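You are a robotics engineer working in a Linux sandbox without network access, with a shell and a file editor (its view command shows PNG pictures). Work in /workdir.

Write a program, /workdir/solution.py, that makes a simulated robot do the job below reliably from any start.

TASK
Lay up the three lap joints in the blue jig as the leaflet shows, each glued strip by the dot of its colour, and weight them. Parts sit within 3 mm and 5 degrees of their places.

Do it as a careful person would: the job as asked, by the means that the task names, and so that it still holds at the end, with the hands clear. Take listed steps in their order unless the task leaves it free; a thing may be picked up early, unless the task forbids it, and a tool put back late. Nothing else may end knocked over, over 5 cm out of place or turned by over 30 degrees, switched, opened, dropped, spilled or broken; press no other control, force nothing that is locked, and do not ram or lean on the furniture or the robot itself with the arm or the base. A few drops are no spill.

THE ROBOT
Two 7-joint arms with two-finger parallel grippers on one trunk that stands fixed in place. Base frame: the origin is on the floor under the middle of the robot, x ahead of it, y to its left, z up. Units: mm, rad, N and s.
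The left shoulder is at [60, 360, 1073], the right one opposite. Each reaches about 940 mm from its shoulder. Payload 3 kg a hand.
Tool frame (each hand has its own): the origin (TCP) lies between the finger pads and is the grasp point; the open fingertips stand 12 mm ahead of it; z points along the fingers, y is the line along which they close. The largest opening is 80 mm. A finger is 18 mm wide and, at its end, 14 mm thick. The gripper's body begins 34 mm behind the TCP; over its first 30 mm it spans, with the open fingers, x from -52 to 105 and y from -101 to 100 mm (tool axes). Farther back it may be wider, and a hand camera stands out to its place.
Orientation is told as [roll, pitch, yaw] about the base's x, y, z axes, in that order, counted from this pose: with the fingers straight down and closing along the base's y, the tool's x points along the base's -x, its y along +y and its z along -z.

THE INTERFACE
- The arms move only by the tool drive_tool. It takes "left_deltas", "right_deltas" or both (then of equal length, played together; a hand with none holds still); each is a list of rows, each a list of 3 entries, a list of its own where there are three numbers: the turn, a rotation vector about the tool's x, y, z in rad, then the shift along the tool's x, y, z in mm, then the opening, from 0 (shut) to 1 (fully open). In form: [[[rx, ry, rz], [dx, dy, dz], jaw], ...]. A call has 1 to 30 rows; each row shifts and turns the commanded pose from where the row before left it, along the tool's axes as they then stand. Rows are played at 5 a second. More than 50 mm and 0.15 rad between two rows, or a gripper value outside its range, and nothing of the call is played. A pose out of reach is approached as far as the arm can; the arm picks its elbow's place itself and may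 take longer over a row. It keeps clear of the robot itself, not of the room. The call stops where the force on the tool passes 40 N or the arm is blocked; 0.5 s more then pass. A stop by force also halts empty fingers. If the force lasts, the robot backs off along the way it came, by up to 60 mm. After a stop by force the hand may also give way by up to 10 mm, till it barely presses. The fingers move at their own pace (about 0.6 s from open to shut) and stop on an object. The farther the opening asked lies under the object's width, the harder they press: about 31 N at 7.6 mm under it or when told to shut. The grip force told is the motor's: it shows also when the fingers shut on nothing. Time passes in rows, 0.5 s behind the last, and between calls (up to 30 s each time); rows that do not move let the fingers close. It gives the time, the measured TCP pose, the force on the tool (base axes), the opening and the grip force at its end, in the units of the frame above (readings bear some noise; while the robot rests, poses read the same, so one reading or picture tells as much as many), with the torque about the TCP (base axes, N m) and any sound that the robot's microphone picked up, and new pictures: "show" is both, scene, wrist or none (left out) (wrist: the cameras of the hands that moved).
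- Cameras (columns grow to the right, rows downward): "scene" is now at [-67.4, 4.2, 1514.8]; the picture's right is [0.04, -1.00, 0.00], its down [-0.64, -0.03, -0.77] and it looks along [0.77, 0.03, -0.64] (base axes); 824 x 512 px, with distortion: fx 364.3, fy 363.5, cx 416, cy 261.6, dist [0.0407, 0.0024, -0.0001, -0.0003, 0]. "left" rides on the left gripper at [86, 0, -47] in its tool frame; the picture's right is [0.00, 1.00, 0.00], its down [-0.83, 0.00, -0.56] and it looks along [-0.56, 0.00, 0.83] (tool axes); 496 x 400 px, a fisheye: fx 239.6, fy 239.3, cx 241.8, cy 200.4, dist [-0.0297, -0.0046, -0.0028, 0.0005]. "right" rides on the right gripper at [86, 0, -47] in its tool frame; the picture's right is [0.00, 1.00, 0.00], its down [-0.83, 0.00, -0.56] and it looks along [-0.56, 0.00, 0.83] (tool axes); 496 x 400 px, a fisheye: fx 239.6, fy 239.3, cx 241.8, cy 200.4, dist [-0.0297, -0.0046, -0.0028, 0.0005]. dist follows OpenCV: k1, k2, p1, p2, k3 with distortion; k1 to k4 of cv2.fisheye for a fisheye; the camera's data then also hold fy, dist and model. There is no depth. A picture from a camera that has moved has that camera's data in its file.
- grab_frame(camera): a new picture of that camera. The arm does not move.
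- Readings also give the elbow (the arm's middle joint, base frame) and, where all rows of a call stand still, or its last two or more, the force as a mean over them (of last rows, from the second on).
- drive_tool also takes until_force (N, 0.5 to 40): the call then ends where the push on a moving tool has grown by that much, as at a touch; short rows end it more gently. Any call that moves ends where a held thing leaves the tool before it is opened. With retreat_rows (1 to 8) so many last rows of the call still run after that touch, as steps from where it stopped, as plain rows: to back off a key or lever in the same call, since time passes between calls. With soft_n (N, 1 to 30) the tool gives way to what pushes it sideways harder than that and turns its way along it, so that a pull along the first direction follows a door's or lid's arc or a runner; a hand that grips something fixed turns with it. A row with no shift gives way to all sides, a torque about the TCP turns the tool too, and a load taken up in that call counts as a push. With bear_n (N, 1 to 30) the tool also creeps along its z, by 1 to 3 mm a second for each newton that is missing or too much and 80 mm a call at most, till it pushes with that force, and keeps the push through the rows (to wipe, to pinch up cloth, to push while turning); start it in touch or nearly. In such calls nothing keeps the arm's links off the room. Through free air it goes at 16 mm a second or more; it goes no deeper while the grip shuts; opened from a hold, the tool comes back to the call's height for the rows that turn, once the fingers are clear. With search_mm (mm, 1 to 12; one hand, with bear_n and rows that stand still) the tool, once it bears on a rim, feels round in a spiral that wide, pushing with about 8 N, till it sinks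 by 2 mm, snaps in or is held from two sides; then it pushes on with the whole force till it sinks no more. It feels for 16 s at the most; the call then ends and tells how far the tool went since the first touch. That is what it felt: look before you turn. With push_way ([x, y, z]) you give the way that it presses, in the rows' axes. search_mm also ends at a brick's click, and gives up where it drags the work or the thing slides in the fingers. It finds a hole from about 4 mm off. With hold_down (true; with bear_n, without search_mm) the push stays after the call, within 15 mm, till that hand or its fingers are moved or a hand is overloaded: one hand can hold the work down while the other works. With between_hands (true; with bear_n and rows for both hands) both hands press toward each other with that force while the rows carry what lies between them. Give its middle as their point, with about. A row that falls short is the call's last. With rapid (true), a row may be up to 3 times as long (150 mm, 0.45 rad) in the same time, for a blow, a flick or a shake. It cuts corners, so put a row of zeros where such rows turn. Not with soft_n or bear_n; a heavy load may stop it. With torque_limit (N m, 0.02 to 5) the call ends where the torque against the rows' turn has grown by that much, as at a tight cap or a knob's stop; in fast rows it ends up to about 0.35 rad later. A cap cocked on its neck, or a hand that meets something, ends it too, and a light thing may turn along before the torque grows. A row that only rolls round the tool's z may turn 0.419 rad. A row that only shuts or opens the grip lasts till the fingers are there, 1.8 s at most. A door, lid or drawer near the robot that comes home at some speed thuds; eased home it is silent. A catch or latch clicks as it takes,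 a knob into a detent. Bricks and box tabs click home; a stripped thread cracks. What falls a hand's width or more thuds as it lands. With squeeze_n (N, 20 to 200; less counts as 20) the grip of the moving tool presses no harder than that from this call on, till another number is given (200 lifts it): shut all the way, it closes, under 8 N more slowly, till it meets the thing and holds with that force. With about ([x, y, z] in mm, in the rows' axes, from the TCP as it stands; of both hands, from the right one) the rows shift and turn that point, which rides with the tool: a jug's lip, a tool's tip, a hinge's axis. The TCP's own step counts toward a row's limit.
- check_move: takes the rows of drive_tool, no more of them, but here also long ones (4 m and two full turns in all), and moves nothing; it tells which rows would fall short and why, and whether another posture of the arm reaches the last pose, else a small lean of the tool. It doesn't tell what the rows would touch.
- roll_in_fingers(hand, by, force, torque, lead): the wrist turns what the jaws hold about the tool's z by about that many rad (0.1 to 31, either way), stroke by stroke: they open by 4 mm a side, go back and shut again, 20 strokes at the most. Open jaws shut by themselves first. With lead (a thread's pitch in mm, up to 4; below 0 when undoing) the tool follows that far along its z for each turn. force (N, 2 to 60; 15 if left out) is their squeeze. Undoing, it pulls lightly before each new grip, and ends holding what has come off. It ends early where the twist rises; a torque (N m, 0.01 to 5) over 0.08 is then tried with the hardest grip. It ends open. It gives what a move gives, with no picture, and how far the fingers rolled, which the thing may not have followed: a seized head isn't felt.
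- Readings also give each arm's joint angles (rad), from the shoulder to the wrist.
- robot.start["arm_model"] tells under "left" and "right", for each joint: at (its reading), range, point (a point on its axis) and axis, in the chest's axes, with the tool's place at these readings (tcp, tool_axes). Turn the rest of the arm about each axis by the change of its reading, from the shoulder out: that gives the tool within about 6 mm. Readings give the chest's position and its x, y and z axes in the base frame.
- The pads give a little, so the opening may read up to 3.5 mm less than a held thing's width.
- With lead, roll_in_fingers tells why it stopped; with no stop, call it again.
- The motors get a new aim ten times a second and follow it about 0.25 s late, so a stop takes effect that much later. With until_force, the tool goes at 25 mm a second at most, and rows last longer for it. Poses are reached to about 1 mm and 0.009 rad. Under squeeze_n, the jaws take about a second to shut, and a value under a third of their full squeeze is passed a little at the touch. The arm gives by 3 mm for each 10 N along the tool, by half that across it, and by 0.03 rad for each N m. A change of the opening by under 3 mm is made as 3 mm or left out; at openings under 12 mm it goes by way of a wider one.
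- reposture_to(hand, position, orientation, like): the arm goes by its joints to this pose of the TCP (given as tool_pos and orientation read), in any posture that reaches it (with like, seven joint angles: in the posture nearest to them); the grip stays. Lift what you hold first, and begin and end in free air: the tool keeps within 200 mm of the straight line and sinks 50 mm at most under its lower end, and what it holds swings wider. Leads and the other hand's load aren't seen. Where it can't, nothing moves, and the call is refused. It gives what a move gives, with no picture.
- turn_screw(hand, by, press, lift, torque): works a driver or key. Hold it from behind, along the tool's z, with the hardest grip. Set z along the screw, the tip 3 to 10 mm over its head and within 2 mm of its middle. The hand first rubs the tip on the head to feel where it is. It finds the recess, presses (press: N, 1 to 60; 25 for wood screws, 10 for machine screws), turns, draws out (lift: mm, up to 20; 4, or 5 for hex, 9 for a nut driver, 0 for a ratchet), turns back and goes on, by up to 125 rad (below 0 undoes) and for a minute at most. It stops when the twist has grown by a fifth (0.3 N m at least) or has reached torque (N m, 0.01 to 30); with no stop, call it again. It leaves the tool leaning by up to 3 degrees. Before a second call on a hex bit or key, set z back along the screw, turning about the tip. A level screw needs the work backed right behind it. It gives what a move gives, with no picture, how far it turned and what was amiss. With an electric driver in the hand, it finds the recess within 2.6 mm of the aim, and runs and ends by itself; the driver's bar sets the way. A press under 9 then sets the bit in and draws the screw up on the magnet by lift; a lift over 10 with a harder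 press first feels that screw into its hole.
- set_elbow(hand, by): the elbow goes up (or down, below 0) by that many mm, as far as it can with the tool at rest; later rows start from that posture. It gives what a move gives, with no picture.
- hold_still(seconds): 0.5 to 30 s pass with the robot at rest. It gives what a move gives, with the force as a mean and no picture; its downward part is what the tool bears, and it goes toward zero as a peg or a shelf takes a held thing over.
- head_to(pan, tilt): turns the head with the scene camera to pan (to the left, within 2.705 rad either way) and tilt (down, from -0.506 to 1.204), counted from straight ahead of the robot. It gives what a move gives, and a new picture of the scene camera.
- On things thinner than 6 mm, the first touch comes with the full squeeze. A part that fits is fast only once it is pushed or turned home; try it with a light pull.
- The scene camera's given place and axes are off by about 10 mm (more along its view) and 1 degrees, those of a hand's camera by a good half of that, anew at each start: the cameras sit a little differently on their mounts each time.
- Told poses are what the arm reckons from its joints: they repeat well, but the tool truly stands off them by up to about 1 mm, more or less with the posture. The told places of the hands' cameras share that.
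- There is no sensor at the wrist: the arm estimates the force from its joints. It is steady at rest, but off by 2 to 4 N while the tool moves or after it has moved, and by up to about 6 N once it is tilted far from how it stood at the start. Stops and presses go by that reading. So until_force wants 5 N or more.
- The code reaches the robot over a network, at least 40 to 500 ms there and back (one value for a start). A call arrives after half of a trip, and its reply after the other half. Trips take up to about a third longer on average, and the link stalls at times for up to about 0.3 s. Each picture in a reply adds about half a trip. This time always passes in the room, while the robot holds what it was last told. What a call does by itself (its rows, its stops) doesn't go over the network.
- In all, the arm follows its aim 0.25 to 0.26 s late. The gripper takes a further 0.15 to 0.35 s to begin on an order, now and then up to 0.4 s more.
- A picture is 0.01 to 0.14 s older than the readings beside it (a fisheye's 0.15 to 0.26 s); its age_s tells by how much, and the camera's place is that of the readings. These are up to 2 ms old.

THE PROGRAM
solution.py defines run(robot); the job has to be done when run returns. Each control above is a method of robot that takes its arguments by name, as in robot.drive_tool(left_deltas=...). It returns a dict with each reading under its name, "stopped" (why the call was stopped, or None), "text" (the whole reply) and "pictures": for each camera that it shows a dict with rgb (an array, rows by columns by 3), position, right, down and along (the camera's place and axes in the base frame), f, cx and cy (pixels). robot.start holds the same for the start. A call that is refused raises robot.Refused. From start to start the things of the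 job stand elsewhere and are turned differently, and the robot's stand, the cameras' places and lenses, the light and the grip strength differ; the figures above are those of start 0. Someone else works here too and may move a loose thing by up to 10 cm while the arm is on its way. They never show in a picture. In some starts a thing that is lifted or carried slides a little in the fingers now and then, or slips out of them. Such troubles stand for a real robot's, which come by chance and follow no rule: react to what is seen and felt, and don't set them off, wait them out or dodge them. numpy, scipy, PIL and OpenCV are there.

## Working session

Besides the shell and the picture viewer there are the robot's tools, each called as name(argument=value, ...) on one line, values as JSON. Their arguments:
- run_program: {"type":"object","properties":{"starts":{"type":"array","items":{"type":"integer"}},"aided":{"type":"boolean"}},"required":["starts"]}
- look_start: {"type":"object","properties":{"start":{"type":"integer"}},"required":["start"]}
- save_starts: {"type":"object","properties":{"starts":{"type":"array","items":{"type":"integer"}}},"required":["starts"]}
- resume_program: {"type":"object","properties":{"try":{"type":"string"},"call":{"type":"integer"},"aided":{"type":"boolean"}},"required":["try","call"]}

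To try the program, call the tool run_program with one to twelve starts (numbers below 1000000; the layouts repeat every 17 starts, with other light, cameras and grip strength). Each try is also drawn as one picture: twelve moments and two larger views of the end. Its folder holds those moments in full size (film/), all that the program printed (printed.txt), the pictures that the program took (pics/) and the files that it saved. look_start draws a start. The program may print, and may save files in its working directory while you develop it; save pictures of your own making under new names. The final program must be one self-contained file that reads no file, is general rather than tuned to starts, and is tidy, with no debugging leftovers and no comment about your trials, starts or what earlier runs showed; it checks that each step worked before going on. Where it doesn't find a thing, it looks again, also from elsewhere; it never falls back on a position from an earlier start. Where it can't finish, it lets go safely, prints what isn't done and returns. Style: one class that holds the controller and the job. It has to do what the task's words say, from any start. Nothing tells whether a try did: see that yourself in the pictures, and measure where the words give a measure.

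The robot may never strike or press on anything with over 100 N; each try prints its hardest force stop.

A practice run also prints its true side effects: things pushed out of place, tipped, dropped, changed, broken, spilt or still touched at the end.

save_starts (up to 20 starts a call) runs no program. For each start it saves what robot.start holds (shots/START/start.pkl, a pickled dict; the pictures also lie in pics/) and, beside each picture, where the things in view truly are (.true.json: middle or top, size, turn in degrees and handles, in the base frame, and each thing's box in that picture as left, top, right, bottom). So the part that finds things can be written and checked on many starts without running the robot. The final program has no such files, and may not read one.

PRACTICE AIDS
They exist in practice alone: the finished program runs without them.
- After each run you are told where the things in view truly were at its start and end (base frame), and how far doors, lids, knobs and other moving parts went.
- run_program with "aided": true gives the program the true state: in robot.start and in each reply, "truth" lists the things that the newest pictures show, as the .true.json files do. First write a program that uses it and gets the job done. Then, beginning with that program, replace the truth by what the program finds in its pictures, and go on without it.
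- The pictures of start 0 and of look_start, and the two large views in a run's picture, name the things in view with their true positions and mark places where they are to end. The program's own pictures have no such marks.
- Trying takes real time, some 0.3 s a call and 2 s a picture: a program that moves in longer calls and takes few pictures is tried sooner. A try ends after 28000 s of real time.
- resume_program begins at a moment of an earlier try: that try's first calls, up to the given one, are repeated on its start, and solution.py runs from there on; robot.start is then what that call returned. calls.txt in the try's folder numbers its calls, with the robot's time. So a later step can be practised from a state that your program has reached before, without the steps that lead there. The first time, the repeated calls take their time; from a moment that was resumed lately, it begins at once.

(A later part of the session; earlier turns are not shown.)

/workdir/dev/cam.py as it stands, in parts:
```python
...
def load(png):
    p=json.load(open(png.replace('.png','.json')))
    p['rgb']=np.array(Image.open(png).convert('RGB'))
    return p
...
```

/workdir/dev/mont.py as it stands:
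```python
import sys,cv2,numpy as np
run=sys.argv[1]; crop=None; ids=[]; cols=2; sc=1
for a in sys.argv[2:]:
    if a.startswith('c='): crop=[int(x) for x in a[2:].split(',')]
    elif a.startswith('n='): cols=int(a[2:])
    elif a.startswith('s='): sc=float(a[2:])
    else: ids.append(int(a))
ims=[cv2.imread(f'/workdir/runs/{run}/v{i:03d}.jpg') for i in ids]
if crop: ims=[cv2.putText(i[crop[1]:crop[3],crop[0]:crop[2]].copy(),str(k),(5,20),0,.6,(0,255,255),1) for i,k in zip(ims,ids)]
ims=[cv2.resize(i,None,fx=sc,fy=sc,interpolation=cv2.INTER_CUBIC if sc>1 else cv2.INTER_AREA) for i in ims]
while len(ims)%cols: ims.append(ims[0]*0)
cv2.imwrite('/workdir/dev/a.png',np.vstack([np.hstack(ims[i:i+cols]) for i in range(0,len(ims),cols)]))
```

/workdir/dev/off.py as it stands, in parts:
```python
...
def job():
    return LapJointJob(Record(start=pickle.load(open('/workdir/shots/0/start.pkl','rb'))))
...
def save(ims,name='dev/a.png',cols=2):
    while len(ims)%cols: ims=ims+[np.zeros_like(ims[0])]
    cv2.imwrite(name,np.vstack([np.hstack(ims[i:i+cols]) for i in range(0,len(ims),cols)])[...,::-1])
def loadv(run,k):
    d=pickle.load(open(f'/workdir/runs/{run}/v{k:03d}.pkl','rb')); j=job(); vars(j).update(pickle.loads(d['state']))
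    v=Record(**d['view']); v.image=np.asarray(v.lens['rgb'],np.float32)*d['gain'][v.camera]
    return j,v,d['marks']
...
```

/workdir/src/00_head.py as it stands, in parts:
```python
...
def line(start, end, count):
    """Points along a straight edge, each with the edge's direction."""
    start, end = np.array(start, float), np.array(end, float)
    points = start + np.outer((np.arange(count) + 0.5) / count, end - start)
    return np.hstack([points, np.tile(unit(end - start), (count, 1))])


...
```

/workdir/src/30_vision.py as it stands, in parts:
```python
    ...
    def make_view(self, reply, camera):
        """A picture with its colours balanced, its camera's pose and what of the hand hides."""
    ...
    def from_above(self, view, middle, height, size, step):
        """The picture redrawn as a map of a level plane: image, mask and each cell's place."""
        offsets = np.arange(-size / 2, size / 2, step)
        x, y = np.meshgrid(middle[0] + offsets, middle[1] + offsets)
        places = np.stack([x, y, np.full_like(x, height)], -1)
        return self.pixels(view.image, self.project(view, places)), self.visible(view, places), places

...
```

```bash
cd /workdir && grep -n "LAY glued silver" -A32 runs/013_start47/log.txt | cut -c1-260; grep -n "LAY plain silver" -A52 runs/013_start47/log.txt | cut -c1-260
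```

```text
108:== LAY glued silver strip
109-  TAKE left cost 2.3 grip [14.00 0.00 4.20 | 0.0 -0.0 180.0] spins 0 0 part [828.29 232.36 848.65 | 0.0 0.0 92.1]
110-   t156.4 l [827.30 247.70 926.70 | 0.0 -0.4 -87.8] miss [-0.5  1.4 -1.7  0.  -7.   2.2] F [0.2, -0.5, -0.6] w 34.0 sp 30  
111-    v27 fit strip [829.04 232.92 848.12 | -0.0 0.0 91.5] d [-0.47 0.23 -0.53 | -0.0 0.0 -0.6] sup 1.00 [1. 1. 1. 1. 1.]
112-   t160.3 l [828.90 246.40 874.40 | 0.0 -0.2 -88.7] miss [ 0.1  1.1 -2.   0.  -3.   3.6] F [-0.1, -0.2, 0.9] w 34.0 sp 30  
113-    v28 fit strip [828.96 232.62 847.65 | 0.0 0.1 91.5] d [-0.30 0.09 -0.47 | 0.0 0.1 0.0] sup 1.00 [1. 1. 1. 1. 1.]
114-   t162.8 l [829.10 246.40 867.80 | 0.2 -0.2 -88.7] miss [0. 0. 0. 0. 0. 0.] F [-0.5, -0.2, 1.9] w 34.0 sp 31 NOT THERE stopped in row 2 (left hand): the force on the tool changed by as much as was asked; the commanded pose now li 
115-   t164.6 l [828.70 245.90 863.10 | 0.2 -0.1 -88.7] miss [0. 0. 0. 0. 0. 0.] F [-0.9, 0.0, 0.9] w 34.0 sp 31 NOT THERE stopped in row 5 (left hand): the force on the tool changed by as much as was asked; the commanded pose now li 
116-  TAKE FAILED
117-   t165.7 l [828.60 247.00 928.30 | 0.1 -0.1 -88.7] miss [-0.1  1.1 -0.5 -2.   0.   0. ] F [1.1, -0.2, -1.0] w 34.0 sp 28  
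118-   t169.8 l [789.30 236.00 999.60 | 0.0 6.0 -0.1] miss [-0.2  0.4 -0.4  0.   5.  -2. ] F [-0.1, -0.3, -0.2] w 79.9 sp 31  
119-   t173.0 l [742.60 206.70 980.20 | -0.3 -16.8 17.2] miss [ 0.3  0.9  0.2 -5.   7.   0. ] F [-0.6, -0.4, 1.3] w 79.9 sp 151  
120-  detect [828.29 232.36] 6.4s
121-      strip orange False [771.05 231.24 847.70 | 0.0 0.0 -88.3] sup 0.99 10.0
122-      strip green False [713.10 229.75 847.51 | 0.0 0.0 -88.4] sup 0.99 10.0
123-      strip silver True [829.12 232.71 848.33 | 0.0 0.0 92.0] sup 0.99 10.0
124-      strip silver False [825.10 352.71 848.66 | 0.0 0.0 -87.7] sup 0.91 10.0
125-  TAKE left cost 2.3 grip [14.00 0.00 4.20 | 0.0 -0.0 180.0] spins 0 0 part [829.12 232.71 848.33 | 0.0 0.0 92.0]
126-   t181.4 l [742.50 206.30 980.10 | -0.2 -16.7 17.0] miss [ 0.2  0.5  0.1 -4.   9.  -3. ] F [-0.5, -0.8, 1.0] w 79.9 sp 150  
127-   t186.5 l [828.60 247.30 930.90 | -0.1 -0.4 -88.3] miss [-0.   0.6  0.8 -2.  -7.  -5.7] F [-1.4, -0.2, 0.8] w 33.7 sp 27  
128-    v31 fit strip [828.88 232.21 847.52 | 0.0 -0.0 91.6] d [-0.49 0.25 -0.81 | 0.0 -0.0 -0.5] sup 1.00 [1. 1. 1. 1. 1.]
129-   t190.6 l [827.60 246.80 874.80 | -0.1 0.1 -88.6] miss [-1.   1.1  0.7 -2.  -7.7 -2. ] F [-0.2, 0.3, 1.3] w 33.7 sp 31  
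130-    v32 fit strip [828.95 232.19 847.33 | -0.0 0.1 91.6] d [-0.02 -0.06 -0.19 | -0.0 0.1 -0.0] sup 1.00 [1. 1. 1. 1. 1.]
131-   t193.0 l [829.40 246.40 862.40 | 0.1 0.2 -88.6] miss [-0.2  0.7  0.3  2.  -5.7 -3. ] F [-0.4, -0.6, 1.9] w 33.7 sp 30  
132-   t194.8 l [828.90 246.00 857.60 | 0.0 0.1 -88.6] miss [0. 0. 0. 0. 0. 0.] F [0.6, -0.6, 0.7] w 33.7 sp 30 NOT THERE stopped in row 5 (left hand): the force on the tool changed by as much as was asked; the commanded pose now li 
133-  TAKE FAILED
134-   t195.9 l [828.40 246.10 928.20 | -0.1 0.1 -88.6] miss [-0.5  0.1 -0.6 -1.   0.   1. ] F [2.0, -0.6, -0.5] w 33.7 sp 28  
135-   t200.0 l [789.30 235.70 1000.30 | 0.1 5.9 0.1] miss [-0.2 -0.3  0.3  2.   3.   2. ] F [1.0, -0.7, -0.7] w 79.8 sp 31  
136-   t203.2 l [743.00 206.10 980.60 | 0.1 -17.1 17.4] miss [-0.1 -0.   0.6  2.   1.   4. ] F [1.4, 0.8, 0.8] w 79.8 sp 150  
137-  detect [829.12 232.71] 6.3s
138-      strip orange False [770.98 231.22 847.61 | 0.0 0.0 -88.3] sup 0.99 10.0
139-      strip silver True [829.03 232.61 848.35 | 0.0 0.0 91.9] sup 0.99 10.0
140-      strip green False [712.94 229.77 847.58 | 0.0 0.0 -88.4] sup 0.99 10.0
368:== LAY plain silver strip
369-  TAKE left cost 4.8 grip [14.00 0.00 4.20 | 0.0 -0.0 0.0] spins 0 0 part [825.59 352.96 847.55 | 0.0 0.0 -88.1]
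370-   t475.6 l [826.30 337.80 929.10 | -0.3 0.3 -88.1] miss [ 0.2 -1.2 -0.3 -5.   6.   0.3] F [-0.2, -2.1, 1.0] w 34.3 sp 37  
371-    v81 fit strip [825.33 352.25 847.37 | -0.0 -0.1 -88.4] d [-0.29 -0.29 -0.17 | -0.0 -0.1 -0.3] sup 1.00 [1. 1. 1. 1. 1.]
372-   t479.6 l [825.60 338.70 873.40 | 0.1 -0.0 -88.5] miss [ 0.5  0.7 -1.  -7.7  8.7  2. ] F [0.1, 0.3, 0.3] w 34.3 sp 42  
373-    v82 fit strip [825.43 352.16 847.28 | 0.0 -0.2 -88.4] d [0.09 0.09 -0.10 | 0.0 -0.2 -0.0] sup 1.00 [1. 1. 1. 1. 1.]
374-   t481.8 l [825.10 338.50 862.90 | 0.1 -0.0 -88.5] miss [ 0.   0.5 -0.5 -7.7  8.7  2. ] F [-0.6, 0.2, 0.9] w 34.3 sp 42  
375-   t483.8 l [826.60 338.60 852.00 | 0.1 -0.0 -88.5] miss [ 0.5  0.6 -0.4 -7.7  8.7  2. ] F [1.1, -0.5, 1.6] w 34.3 sp 41  
376-   t485.1 l [826.60 338.60 852.20 | 0.1 -0.0 -88.5] miss [ 0.5  0.6 -0.2 -7.7  8.7  2. ] F [1.2, -0.3, 1.8] w 23.9 sp 41  
377-   t487.2 l [826.30 338.50 891.50 | 0.1 -0.1 -88.5] miss [ 0.2  0.5 -0.9 -7.7  6.7  2. ] F [-0.7, -0.3, -0.7] w 23.9 sp 41  
378-  taken
379-   t490.0 l [771.40 151.10 925.90 | 0.1 0.2 -89.3] miss [0. 0. 0. 0. 0. 0.] F [0.7, -0.5, -0.1] w 0.0 sp 63 NOT THERE stopped in row 11 (left hand): the held thing left the tool; the commanded pose is now the measured one 
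380-   t490.9 l [771.40 151.00 929.40 | 0.1 0.1 -89.4] miss [ 0.  -0.1  0.6  1.  -2.  -1. ] F [0.2, -0.4, -0.7] w 0.0 sp 63  
381-   t495.0 l [751.20 150.60 999.90 | -0.1 5.7 0.3] miss [-0.2 -0.5 -0.1 -2.  -1.   5. ] F [0.0, -0.2, -0.3] w 79.9 sp 50  
382-   t498.3 l [685.40 124.60 979.60 | -0.2 -17.1 17.3] miss [-0.   0.1 -0.4 -3.   2.   2. ] F [1.6, -1.1, 1.5] w 79.9 sp 177  
383-  detect [771.4 151.1] 6.5s
384-      strip silver False [795.51 257.81 840.48 | 0.0 0.0 -95.3] sup 0.97 2.0
385-  TAKE left cost 3.2 grip [14.00 0.00 10.20 | 0.0 -0.0 0.0] spins 0 0 part [795.51 257.81 840.48 | 0.0 0.0 -95.3]
386-   t506.9 l [685.10 124.10 979.60 | -0.2 -17.1 17.3] miss [-0.3 -0.4 -0.4 -3.   2.   2. ] F [1.6, -0.9, 1.3] w 79.9 sp 178  
387-   t512.0 l [794.40 243.70 930.40 | 0.3 -0.1 -95.2] miss [ 0.2 -0.2  0.3  5.  -2.   1.8] F [-0.7, -1.5, -0.7] w 34.4 sp 62  
388-    v85 fit strip [795.86 257.94 839.61 | -0.0 -0.0 -95.3] d [0.84 0.33 -0.87 | -0.0 -0.0 -0.0] sup 1.00 [1. 1. 1. 1. 1.]
389-   t516.1 l [794.40 243.80 871.20 | -0.1 -0.1 -95.9] miss [ 0.2 -0.1  0.1  6.7 -2.  -2.5] F [-0.5, -0.5, -0.2] w 34.4 sp 63  
390-    v86 fit strip [795.82 257.59 839.28 | -0.0 -0.2 -95.3] d [0.35 -0.00 -0.33 | -0.0 -0.2 -0.0] sup 1.00 [1. 1. 1. 1. 1.]
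391-   t518.4 l [794.20 244.00 859.70 | -0.1 -0.1 -95.3] miss [-0.   0.1 -0.4  6.7 -2.  -0.2] F [-0.9, 0.7, 1.2] w 34.4 sp 64  
392-   t520.1 l [794.70 244.00 858.40 | -0.1 -0.1 -95.3] miss [0. 0. 0. 0. 0. 0.] F [-0.6, 0.2, 1.4] w 34.4 sp 63 NOT THERE stopped in row 5 (left hand): the force on the tool changed by as much as was asked; the commanded pose now li 
393-  TAKE FAILED
394-   t521.3 l [794.20 243.60 928.40 | -0.4 -0.1 -95.3] miss [-0.5 -0.4 -0.4 -5.   0.  -1. ] F [-0.9, -0.3, 0.2] w 34.4 sp 60  
395-   t525.5 l [775.80 256.60 1000.00 | 0.1 5.9 0.2] miss [ 0.3 -1.2  0.   2.   3.   3. ] F [-1.6, -0.9, -0.4] w 79.9 sp 47  
396-   t528.6 l [709.30 230.80 980.70 | -0.3 -17.0 17.5] miss [-0.2 -0.4  0.7 -5.   3.   5. ] F [1.4, 0.5, 0.6] w 79.9 sp 189  
397-  detect [795.51 257.81] 5.6s
398-      strip silver False [795.60 257.94 839.93 | 0.0 0.0 -95.3] sup 0.98 2.0
399-  TAKE left cost 3.2 grip [14.00 0.00 10.20 | 0.0 -0.0 0.0] spins 0 0 part [795.60 257.94 839.93 | 0.0 0.0 -95.3]
400-   t536.3 l [709.30 230.50 980.30 | -0.2 -16.9 17.4] miss [-0.2 -0.7  0.3 -3.   5.   4. ] F [1.2, 0.5, 0.7] w 79.9 sp 188  
401-   t541.4 l [793.70 243.50 930.10 | -0.2 0.1 -95.1] miss [-0.6 -0.5 -0.  -4.   2.   2.8] F [-0.7, -0.6, 1.2] w 33.7 sp 60  
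402-    v89 fit strip [796.08 257.72 839.48 | -0.0 -0.0 -95.4] d [0.18 0.50 -0.44 | -0.0 -0.0 -0.1] sup 1.00 [1. 1. 1. 1. 1.]
403-   t545.5 l [795.30 242.80 871.30 | -0.2 0.1 -95.4] miss [-0.  -1.2  0.2 -3.   2.   6.5] F [-1.0, -0.2, 0.5] w 33.7 sp 62  
404-    v90 fit strip [795.81 257.52 839.49 | -0.0 -0.2 -95.4] d [0.22 -0.25 0.00 | -0.0 -0.2 0.0] sup 0.98 [0.9 1.  1.  1.  1. ]
405-   t547.8 l [794.00 244.10 859.90 | -0.3 0.1 -95.4] miss [-0.3 -0.9 -0.2 -5.   2.   6.5] F [0.5, -0.2, -0.2] w 33.7 sp 63  
406-   t549.7 l [795.00 242.70 858.40 | -0.1 0.1 -95.5] miss [0. 0. 0. 0. 0. 0.] F [0.2, -0.4, -0.3] w 33.7 sp 63 NOT THERE stopped in row 6 (left hand): the force on the tool changed by as much as was asked; the commanded pose now li 
407-  TAKE FAILED
408-   t550.9 l [794.10 243.90 928.10 | 0.3 0.1 -95.5] miss [-0.9  1.2 -0.7  7.   0.   0. ] F [0.3, 0.0, -0.2] w 33.7 sp 62  
409-   t555.2 l [774.40 259.60 999.00 | -0.3 5.4 0.0] miss [-1.2  1.7 -1.  -5.  -6.   0. ] F [1.5, -0.5, -1.1] w 79.9 sp 52  
410-   t558.4 l [707.80 232.70 978.50 | -0.7 -17.7 17.2] miss [ -1.8   1.4  -1.5 -12.   -9.    0. ] F [0.1, 0.0, 0.8] w 79.9 sp 194  
411-  detect [795.6  257.94] 5.8s
412-      strip silver False [796.97 257.86 839.94 | 0.0 0.0 -95.1] sup 0.97 2.0
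413-  TAKE left cost 3.1 grip [14.00 0.00 10.20 | 0.0 -0.0 0.0] spins 0 0 part [796.97 257.86 839.94 | 0.0 0.0 -95.1]
414-   t566.2 l [708.00 232.50 978.80 | -0.7 -17.5 17.0] miss [ -1.6   1.2  -1.2 -12.   -6.   -3. ] F [0.0, 0.0, 0.8] w 79.9 sp 193  
415-   t571.5 l [794.80 245.20 929.40 | 0.3 -0.1 -95.4] miss [-0.9  1.3 -0.7  5.  -2.  -4.3] F [-0.7, -0.3, 0.2] w 33.5 sp 62  
416-    v93 fit strip [797.05 257.75 839.71 | -0.0 -0.1 -95.3] d [0.10 0.09 -0.23 | -0.0 -0.1 -0.1] sup 1.00 [1. 1. 1. 1. 1.]
417-   t575.7 l [795.60 243.80 871.70 | -0.2 -0.2 -95.2] miss [-1.1  0.9 -0.4  5.7 -3.  -1.3] F [-0.1, 0.7, 1.8] w 33.5 sp 62  
418-    v94 fit strip [797.09 257.39 839.47 | 0.0 -0.2 -95.2] d [0.36 0.07 -0.24 | 0.0 -0.2 0.0] sup 1.00 [1. 1. 1. 1. 1.]
419-   t577.9 l [795.50 244.00 860.10 | -0.2 -0.2 -95.2] miss [-1.2  1.1 -1.   5.7 -3.  -1.3] F [-0.1, 0.3, 1.2] w 33.5 sp 62  
420-   t579.7 l [795.90 243.30 858.50 | -0.1 -0.2 -95.2] miss [0. 0. 0. 0. 0. 0.] F [-0.5, 0.2, 0.7] w 33.5 sp 62 NOT THERE stopped in row 5 (left hand): the force on the tool changed by as much as was asked; the commanded pose now li 
```

```bash
cd /workdir && python dev/mont.py 013_start47 83 84 85 86 s=0.9
```

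```text
(no output)
```

View /workdir/dev/a.png

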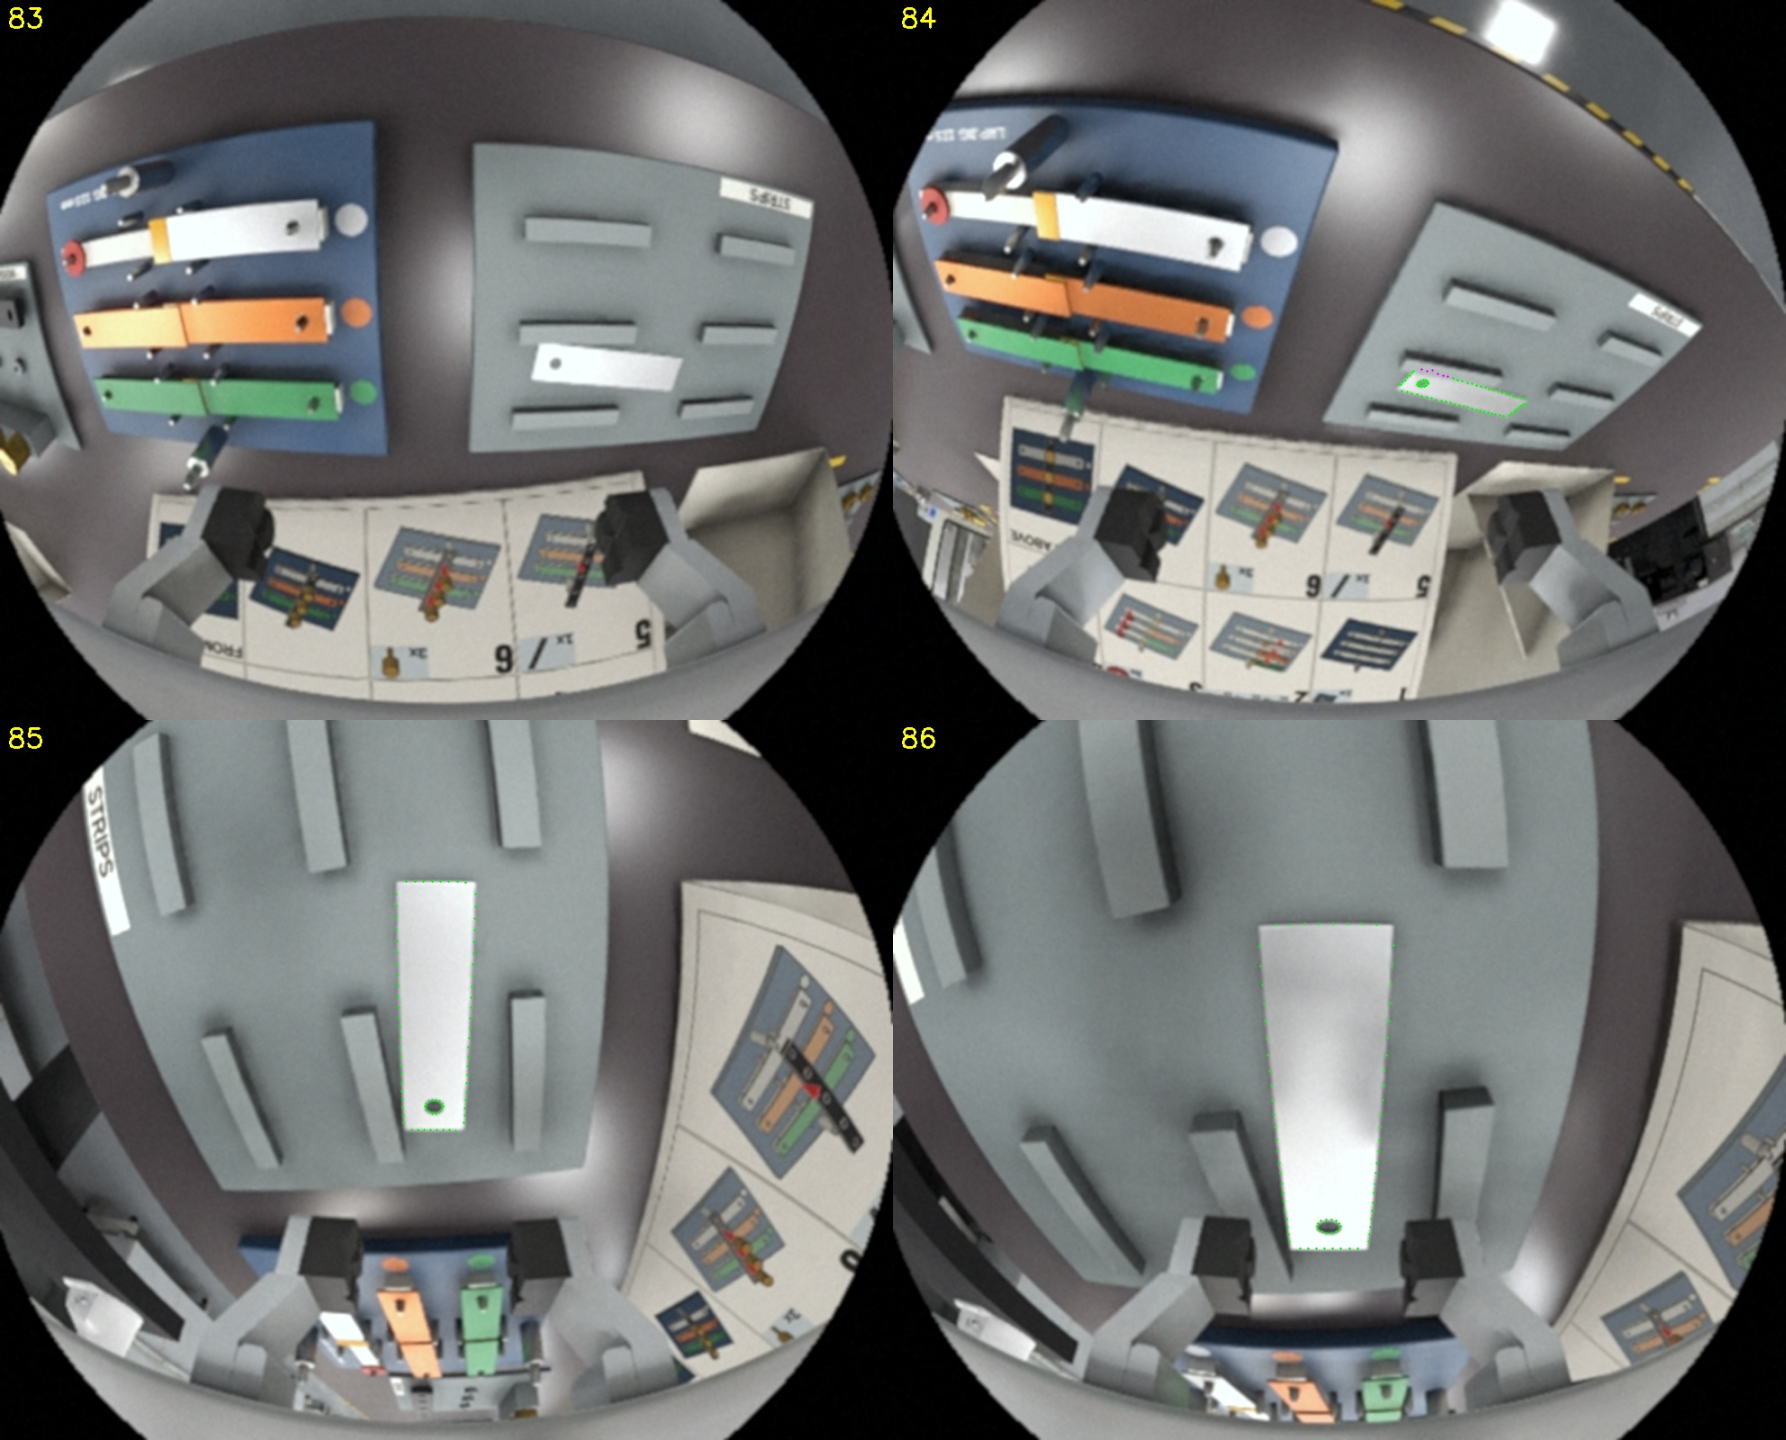

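```bash
cd /workdir && grep -n "detect" -A9 runs/013_start40/log.txt | grep -v " t[0-9]" | cut -c1-150 | head -40; grep -n "left the tool" -A8 runs/013_start43/log.txt | cut -c1-170;  grep -n "left the tool" -B3 -A14 runs/013_start47/log.txt | cut -c1-170 | head -22; python dev/mont.py 013_start43 95 97 98 100 s=0.7
```

```text
14:  detect [ 710.26 -339.64] 6.9s
15-      disc None False [685.84 -416.20 848.50 | 0.0 0.0 -0.1] sup 1.00 10.5
16-      disc None False [684.57 -305.77 848.60 | 0.0 0.0 -0.4] sup 1.00 10.5
17-      weight None False [751.95 -415.55 906.00 | 0.0 0.0 0.0] sup 0.99 30.0
18-      disc None False [685.11 -360.92 848.62 | 0.0 0.0 0.2] sup 0.98 10.5
19-      weight None False [751.44 -360.45 905.72 | 0.0 0.0 -0.1] sup 0.95 30.0
20-      weight None False [750.89 -305.07 905.50 | 0.0 0.0 0.0] sup 0.92 30.0
21-      bar None False [624.69 -361.74 855.82 | 0.0 0.0 90.6] sup 0.91 18.0
--
34:  detect [710.4  238.91] 6.9s
35-      strip orange False [686.84 172.75 847.97 | 0.0 0.0 -106.0] sup 1.00 10.0
36-      strip green False [631.29 188.93 848.06 | 0.0 0.0 -106.1] sup 1.00 10.0
37-      strip silver True [742.63 156.35 848.98 | 0.0 0.0 74.5] sup 1.00 10.0
38-      strip orange False [664.46 304.21 848.58 | 0.0 0.0 73.9] sup 0.99 10.0
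39-      strip silver False [775.47 272.04 848.56 | 0.0 0.0 -105.9] sup 0.98 10.0
40-      strip green True [720.28 288.32 848.26 | 0.0 0.0 73.6] sup 0.90 10.0
41-== LAY glued green strip
44:  detect [710.4  238.91] 6.7s
45-      strip silver False [775.34 271.58 848.91 | 0.0 0.0 -105.9] sup 1.00 10.0
46-      strip silver True [742.75 156.72 848.20 | 0.0 0.0 73.6] sup 1.00 10.0
47-      strip orange False [687.03 172.93 848.33 | 0.0 0.0 -106.1] sup 1.00 10.0
48-      strip orange True [664.67 304.21 848.65 | 0.0 0.0 73.8] sup 1.00 10.0
49-      strip green False [631.42 189.28 848.29 | 0.0 0.0 -106.2] sup 1.00 10.0
50-      strip green True [720.56 288.46 848.54 | 0.0 0.0 73.6] sup 1.00 10.0
51-  TAKE left cost 4.2 grip [22.00 0.00 4.20 | 0.0 -0.0 180.0] spins 0 0 part [720.56 288.46 848.54 | 0.0 0.0 73.6]
334:   t394.5 l [697.10 -0.30 929.20 | 0.0 -4.6 -86.9] miss [0. 0. 0. 0. 0. 0.] F [-2.0, -0.2, 1.3] w 0.0 sp 81 NOT THERE stopped in row 14 (left hand): the held thing le
335-   t395.5 l [696.90 -0.60 929.30 | 0.0 -4.7 -86.9] miss [-0.2 -0.3 -0.6  0.  -2.   0. ] F [-2.1, 0.2, 1.1] w 0.0 sp 82  
336-   t399.8 l [677.10 -0.30 999.60 | -0.2 5.7 0.1] miss [ 0.   0.   0.5 -3.   0.   2. ] F [-1.7, -2.3, 1.0] w 79.8 sp 60  
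337-   t403.0 l [611.40 -26.70 979.30 | 0.0 -17.1 17.2] miss [0.3 0.2 0.2 0.  1.  1. ] F [-0.5, -2.0, -0.1] w 79.8 sp 161  
338-  detect [697.1  -0.3] 6.2s
339-      strip silver False [700.39 110.33 839.85 | 0.0 0.0 -76.4] sup 1.00 2.0
340-  TAKE right cost 3.8 grip [14.00 0.00 10.94 | 0.0 -5.0 180.0] spins 0 0 part [700.39 110.33 839.85 | 0.0 0.0 -76.4]
341-   t414.7 l [430.20 479.50 1130.40 | 0.2 0.1 0.0] miss [ 0.2 -0.5  0.4  4.   2.   0. ] F [-0.2, -1.7, 1.4] w 79.8 sp 319  
342-   t415.6 r [428.90 -478.90 1132.20 | -0.3 -0.0 -0.2] miss [-1.1  1.1  2.2 -5.   0.  -4. ] F [-0.5, 1.7, 1.1] w 80.0 sp 319  
184-   t265.1 r [787.90 -345.10 865.10 | -0.2 -9.8 36.0] miss [-1.4 -1.7 -2.3 -3.   3.5  0.9] F [0.9, -0.3, 1.5] w 33.5 sp 107  
185-   t267.0 r [788.00 -344.70 854.50 | -0.2 -9.8 36.0] miss [-1.3 -1.3 -1.9 -3.   3.5  0.9] F [1.4, -0.1, 0.7] w 33.5 sp 107  
186-   t268.3 r [787.90 -344.70 854.50 | -0.2 -9.8 36.0] miss [-1.4 -1.3 -1.9 -3.   3.5  0.9] F [1.3, -0.3, 0.7] w 22.8 sp 107  
187:   t270.1 r [788.20 -345.50 888.00 | -0.3 -9.8 36.0] miss [0. 0. 0. 0. 0. 0.] F [2.5, 0.1, -0.6] w 0.0 sp 107 NOT THERE stopped in row 6 (right hand): the held thing 
188-  taken
189-   t271.2 r [788.20 -345.90 929.30 | -0.2 -9.8 36.0] miss [ 0.  -0.4 -0.2  2.   0.   0. ] F [1.4, -0.4, 0.2] w 0.0 sp 105  
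190-   t274.4 r [768.00 -345.70 999.50 | 0.2 5.8 -0.1] miss [-0.2 -0.2 -0.5  4.   1.  -2. ] F [1.8, -0.2, -0.1] w 79.9 sp 63  
191-   t277.6 r [701.90 -371.70 979.70 | -0.2 -17.3 17.1] miss [-0.3  0.4 -0.3 -4.  -2.  -2. ] F [2.0, -1.0, 0.3] w 79.9 sp 214  
192-  detect [ 788.2 -345.5] 6.3s
193-      disc None False [794.62 -289.29 847.82 | 0.0 0.0 -0.0] sup 1.00 10.5
194-      disc None False [799.72 -234.01 847.56 | 0.0 0.0 0.0] sup 1.00 10.5
195-      disc None False [773.21 -357.73 840.01 | 0.0 0.0 0.0] sup 0.98 2.5
196-      weight None False [860.81 -295.22 905.06 | 0.0 0.0 0.1] sup 0.93 30.0
197-      weight None False [855.58 -350.37 905.16 | 0.0 0.0 -0.0] sup 0.92 30.0
198-      weight None False [865.57 -240.08 905.21 | 0.0 0.0 -0.0] sup 0.92 30.0
199-      bar None False [734.42 -283.98 855.03 | 0.0 0.0 84.7] sup 0.81 18.0
200-  TAKE right cost 1.8 grip [-0.95 0.00 10.44 | 0.0 -5.0 0.0] spins 6 114 part [773.21 -357.73 840.01 | 0.0 0.0 0.0]
201-   t286.7 r [702.20 -371.90 979.70 | -0.2 -17.1 17.0] miss [-0.   0.2 -0.3 -4.   1.  -3. ] F [2.0, -0.1, -0.1] w 79.9 sp 213  
--
376-   t485.1 l [826.60 338.60 852.20 | 0.1 -0.0 -88.5] miss [ 0.5  0.6 -0.2 -7.7  8.7  2. ] F [1.2, -0.3, 1.8] w 23.9 sp 41  
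377-   t487.2 l [826.30 338.50 891.50 | 0.1 -0.1 -88.5] miss [ 0.2  0.5 -0.9 -7.7  6.7  2. ] F [-0.7, -0.3, -0.7] w 23.9 sp 41  
378-  taken
```

View /workdir/dev/a.png

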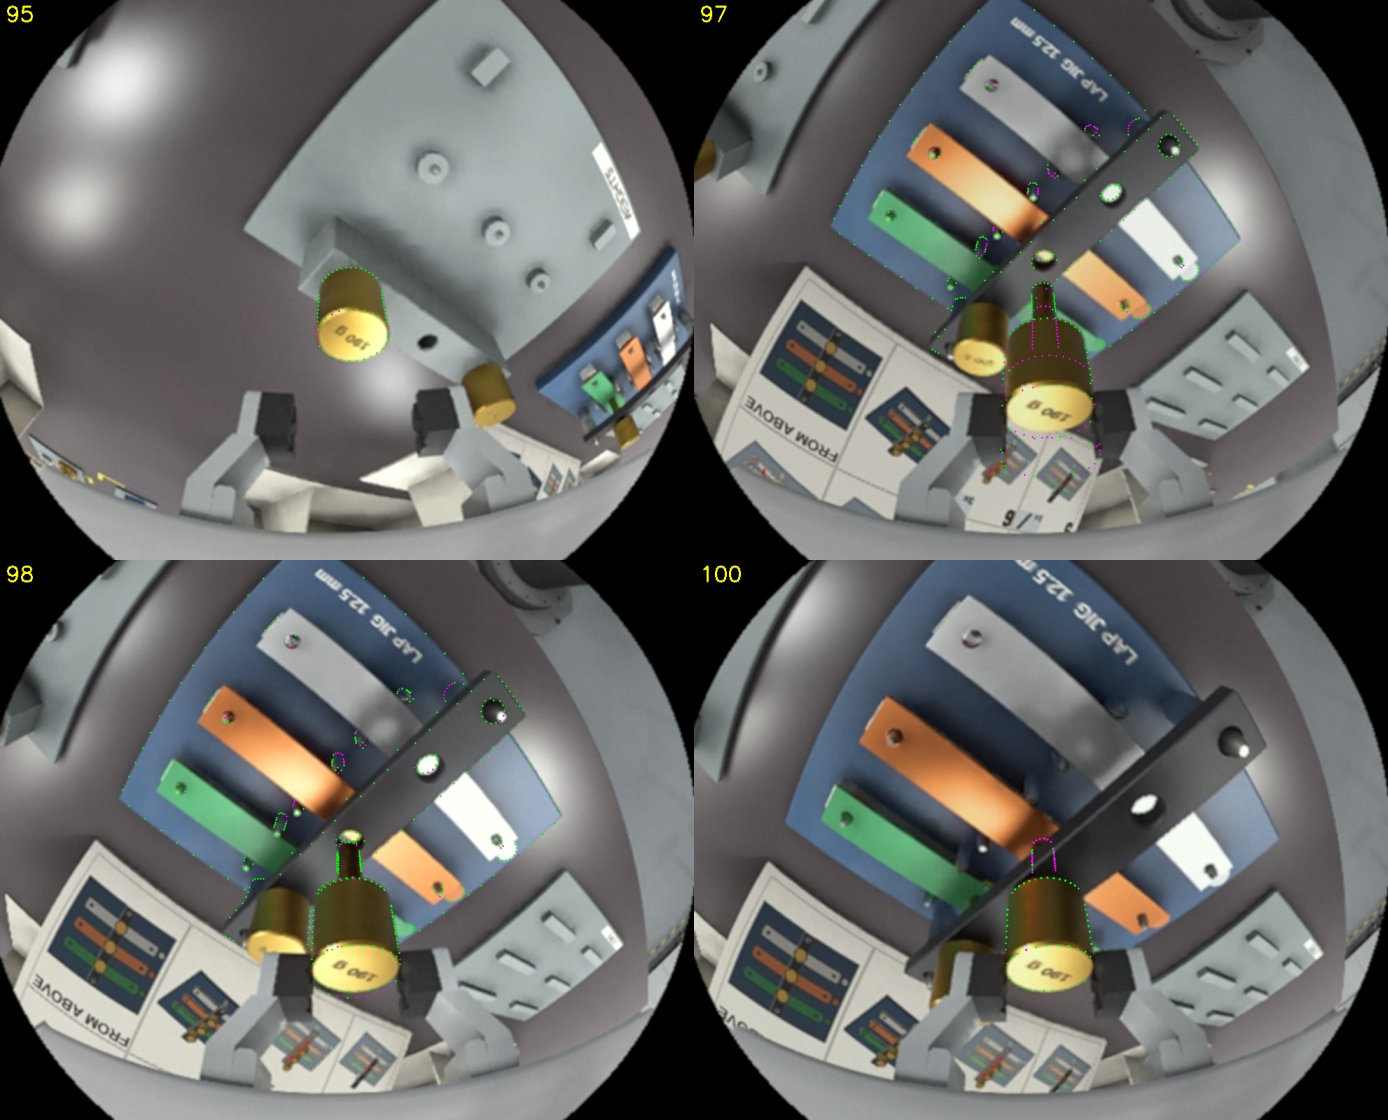

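View /workdir/start0/pics/000_scene.png

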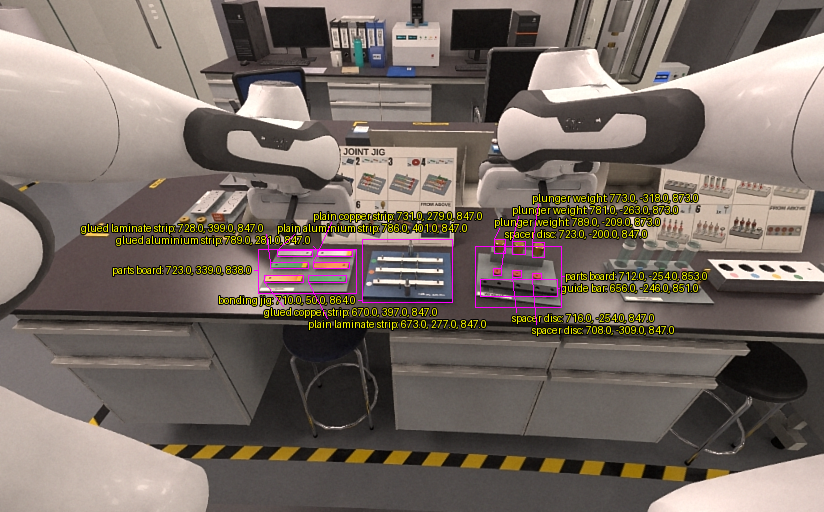

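```bash
cd /workdir && cat > dev/t12.py <<'E'
exec(open('/workdir/dev/off.py').read())
ims=[]
for k in (29,30,33,34,83,84):
    j,v,m=loadv('013_start47',k)
    im,seen,pl=j.from_above(v,(860,200),830,560,1.0)
    im=np.clip(im*seen[...,None],0,255).astype(np.uint8).copy()
    for x in range(600,1140,50):
        c=int(x-pl[0,0,0]); cv2.line(im,(c,0),(c,12),(255,255,0),1); cv2.putText(im,str(x),(c-14,25),0,.35,(255,255,0),1)
    for y in range(-50,480,50):
        c=int(y-pl[0,0,1]); cv2.line(im,(0,c),(12,c),(255,255,0),1); cv2.putText(im,str(y),(14,c+4),0,.35,(255,255,0),1)
    ims.append(im)
save(ims,cols=3)
E
python dev/t12.py; grep -o '"name": "[^"]*"' -h shots/*/*.true.json shots/*/pics/*.true.json 2>/dev/null | sort | uniq -c
```

```text
     51 "name": "bonding jig"
     51 "name": "glued aluminium strip"
     51 "name": "glued copper strip"
     51 "name": "glued laminate strip"
     51 "name": "guide bar"
     93 "name": "parts board"
     51 "name": "plain aluminium strip"
     51 "name": "plain copper strip"
     51 "name": "plain laminate strip"
    153 "name": "plunger weight"
    153 "name": "spacer disc"
```

View /workdir/dev/a.png

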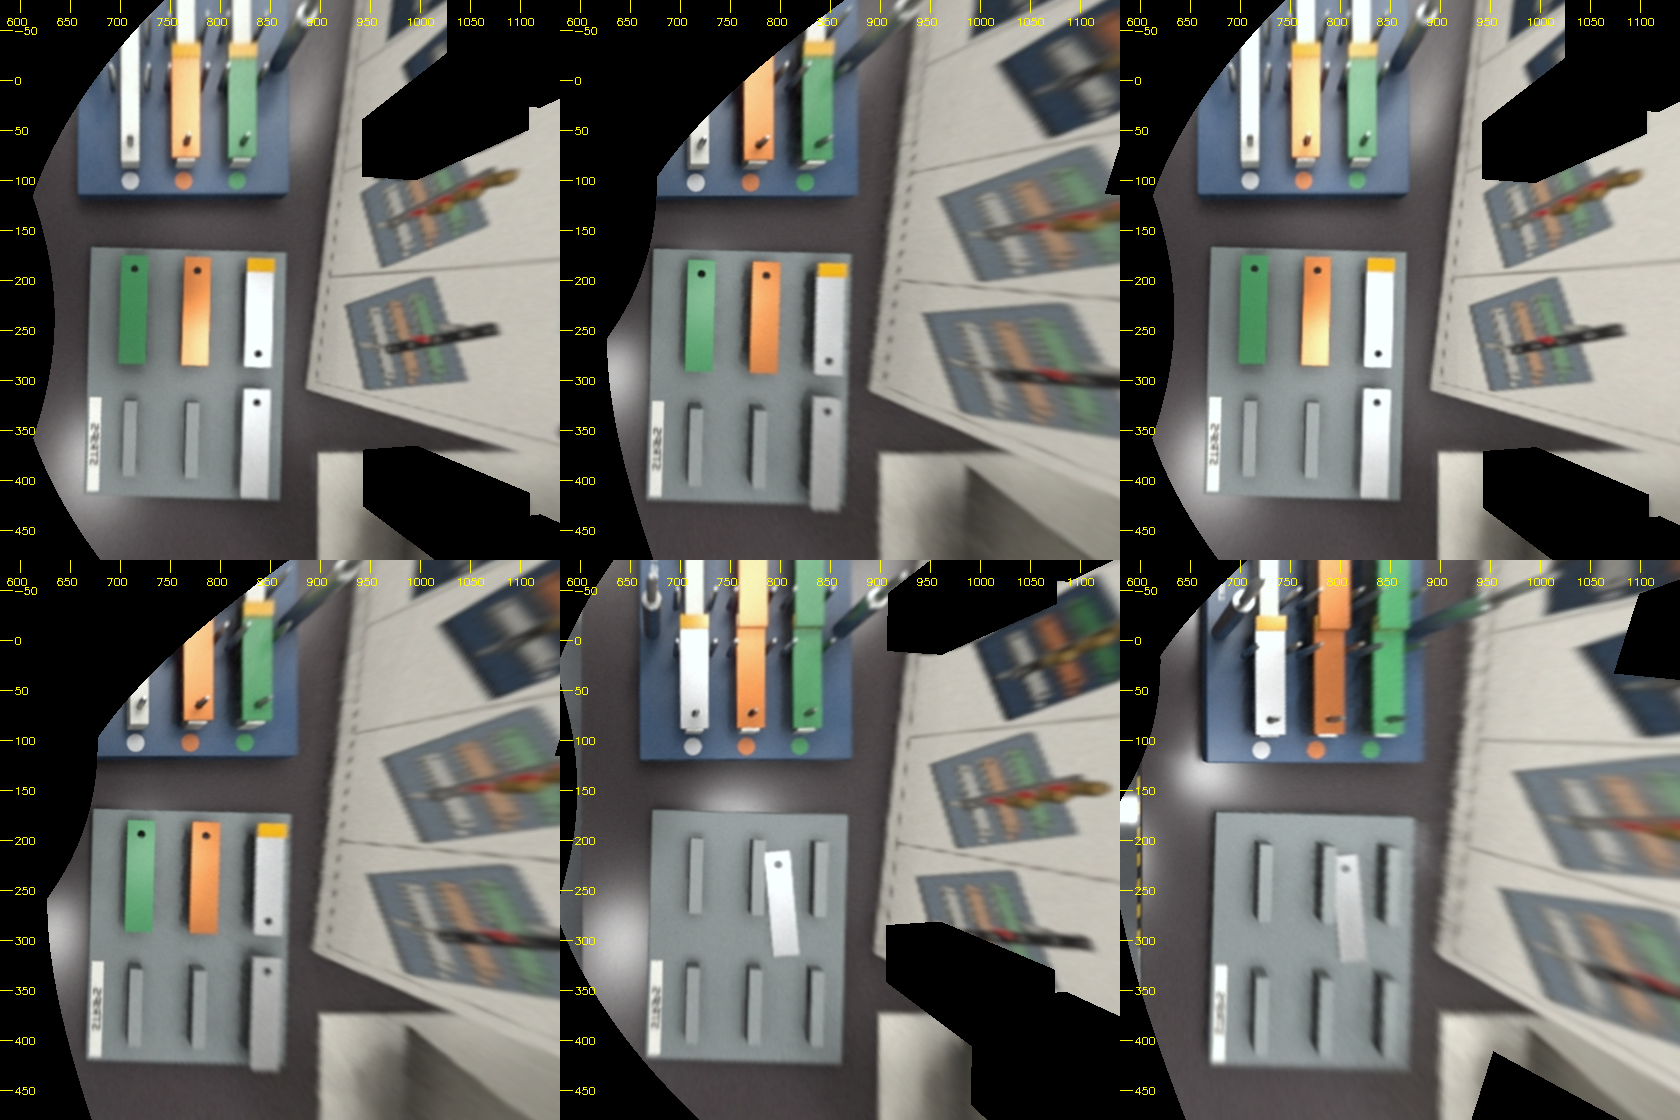

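```bash
cd /workdir && ls shots shots/1 shots/1/pics; cat dev/lay.py | head -40; cat > dev/t13.py <<'E'
exec(open('/workdir/dev/off.py').read())
ims=[]
for s in range(17):
    j=job(); st=pickle.load(open(f'/workdir/shots/{s}/start.pkl','rb')); v=j.make_view(st,'scene')
    im=np.clip(v.image[100:340,150:680],0,255).astype(np.uint8).copy()
    cv2.putText(im,str(s),(5,20),0,.7,(255,255,0),2); ims.append(im)
save(ims,cols=3)
E
python dev/t13.py
```

```text
shots:
0
1
10
11
12
13
14
15
16
2
3
4
5
6
7
8
9

shots/1:
pics
start.pkl

shots/1/pics:
000_left.json
000_left.png
000_left.true.json
000_right.json
000_right.png
000_right.true.json
000_scene.json
000_scene.png
000_scene.true.json
import json,numpy as np
from scipy.spatial.transform import Rotation as Rot
def layout(s):
    T={}
    for c in ['scene','left','right']:
        for t in json.load(open(f'/workdir/shots/{s}/pics/000_{c}.true.json'))['things']:
            T[(t['name'],tuple(t['centre']))]=t
    return list(T.values())
SH={'L':np.array([60,360,1073.]),'R':np.array([60,-360,1073.])}
def margin(h,p,zt):
    c=p-207*zt-SH[h]; a=c@zt; r=np.linalg.norm(c-a*zt)
    return 719.4-np.hypot(a,r-88)
def ax(deg):
    a=np.radians(deg); return np.array([np.cos(a),np.sin(a),0]),np.array([-np.sin(a),np.cos(a),0])
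Z=np.array([0,0,1.])
if __name__=='__main__':
  for s in range(17):
    T=layout(s); N={t['name']:t for t in T}
    j=N['bonding jig']; J=np.array(j['centre'][:2]+[0]); u,v=ax(j['yaw'])
    print('== layout',s,j['centre'][:2],j['yaw'])
    for kind,sg in (('glued',-1),('plain',1)):
        line=''
        for k,m in ((1,'laminate'),(0,'copper'),(-1,'aluminium')):
            t=N[f'{kind} {m} strip']; su,sv=ax(t['yaw']); S=np.array(t['centre'][:2]+[0])
            for h in 'LR':
                best=None
                for th in (0,5,-5,10,-10,15,-15,20,-20,25,-25,30,-30,35,-35):  # + = hand leans to the hole end
                    r=np.radians(th); lo=max(38,39*np.tan(-r)+21/np.cos(r)+7)
                    for g in np.arange(lo,80,3):
                        zt=-np.cos(r)*Z-np.sin(r)*sg*u; m1=margin(h,J+sg*g*u+50*k*v+862*Z,zt)
                        zt=-np.cos(r)*Z-np.sin(r)*sg*su; m2=margin(h,S+sg*(g-43.75)*su+854*Z,zt)
                        mm=min(m1,m2)
                        if best is None or (best[0]<8 and mm>best[0]): best=(mm,th,g,m1,m2)
                line+=f' {h}:{best[0]:4.0f}({best[1]:3d},{best[2]:.0f})'
            line+=' |'
        print('  ',kind,line)
    line=''
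    for nm,uu,zz in (('disc',81.75,862),('weight',0,915),):
        line+=nm+' '
        for k in (1,0,-1):
```

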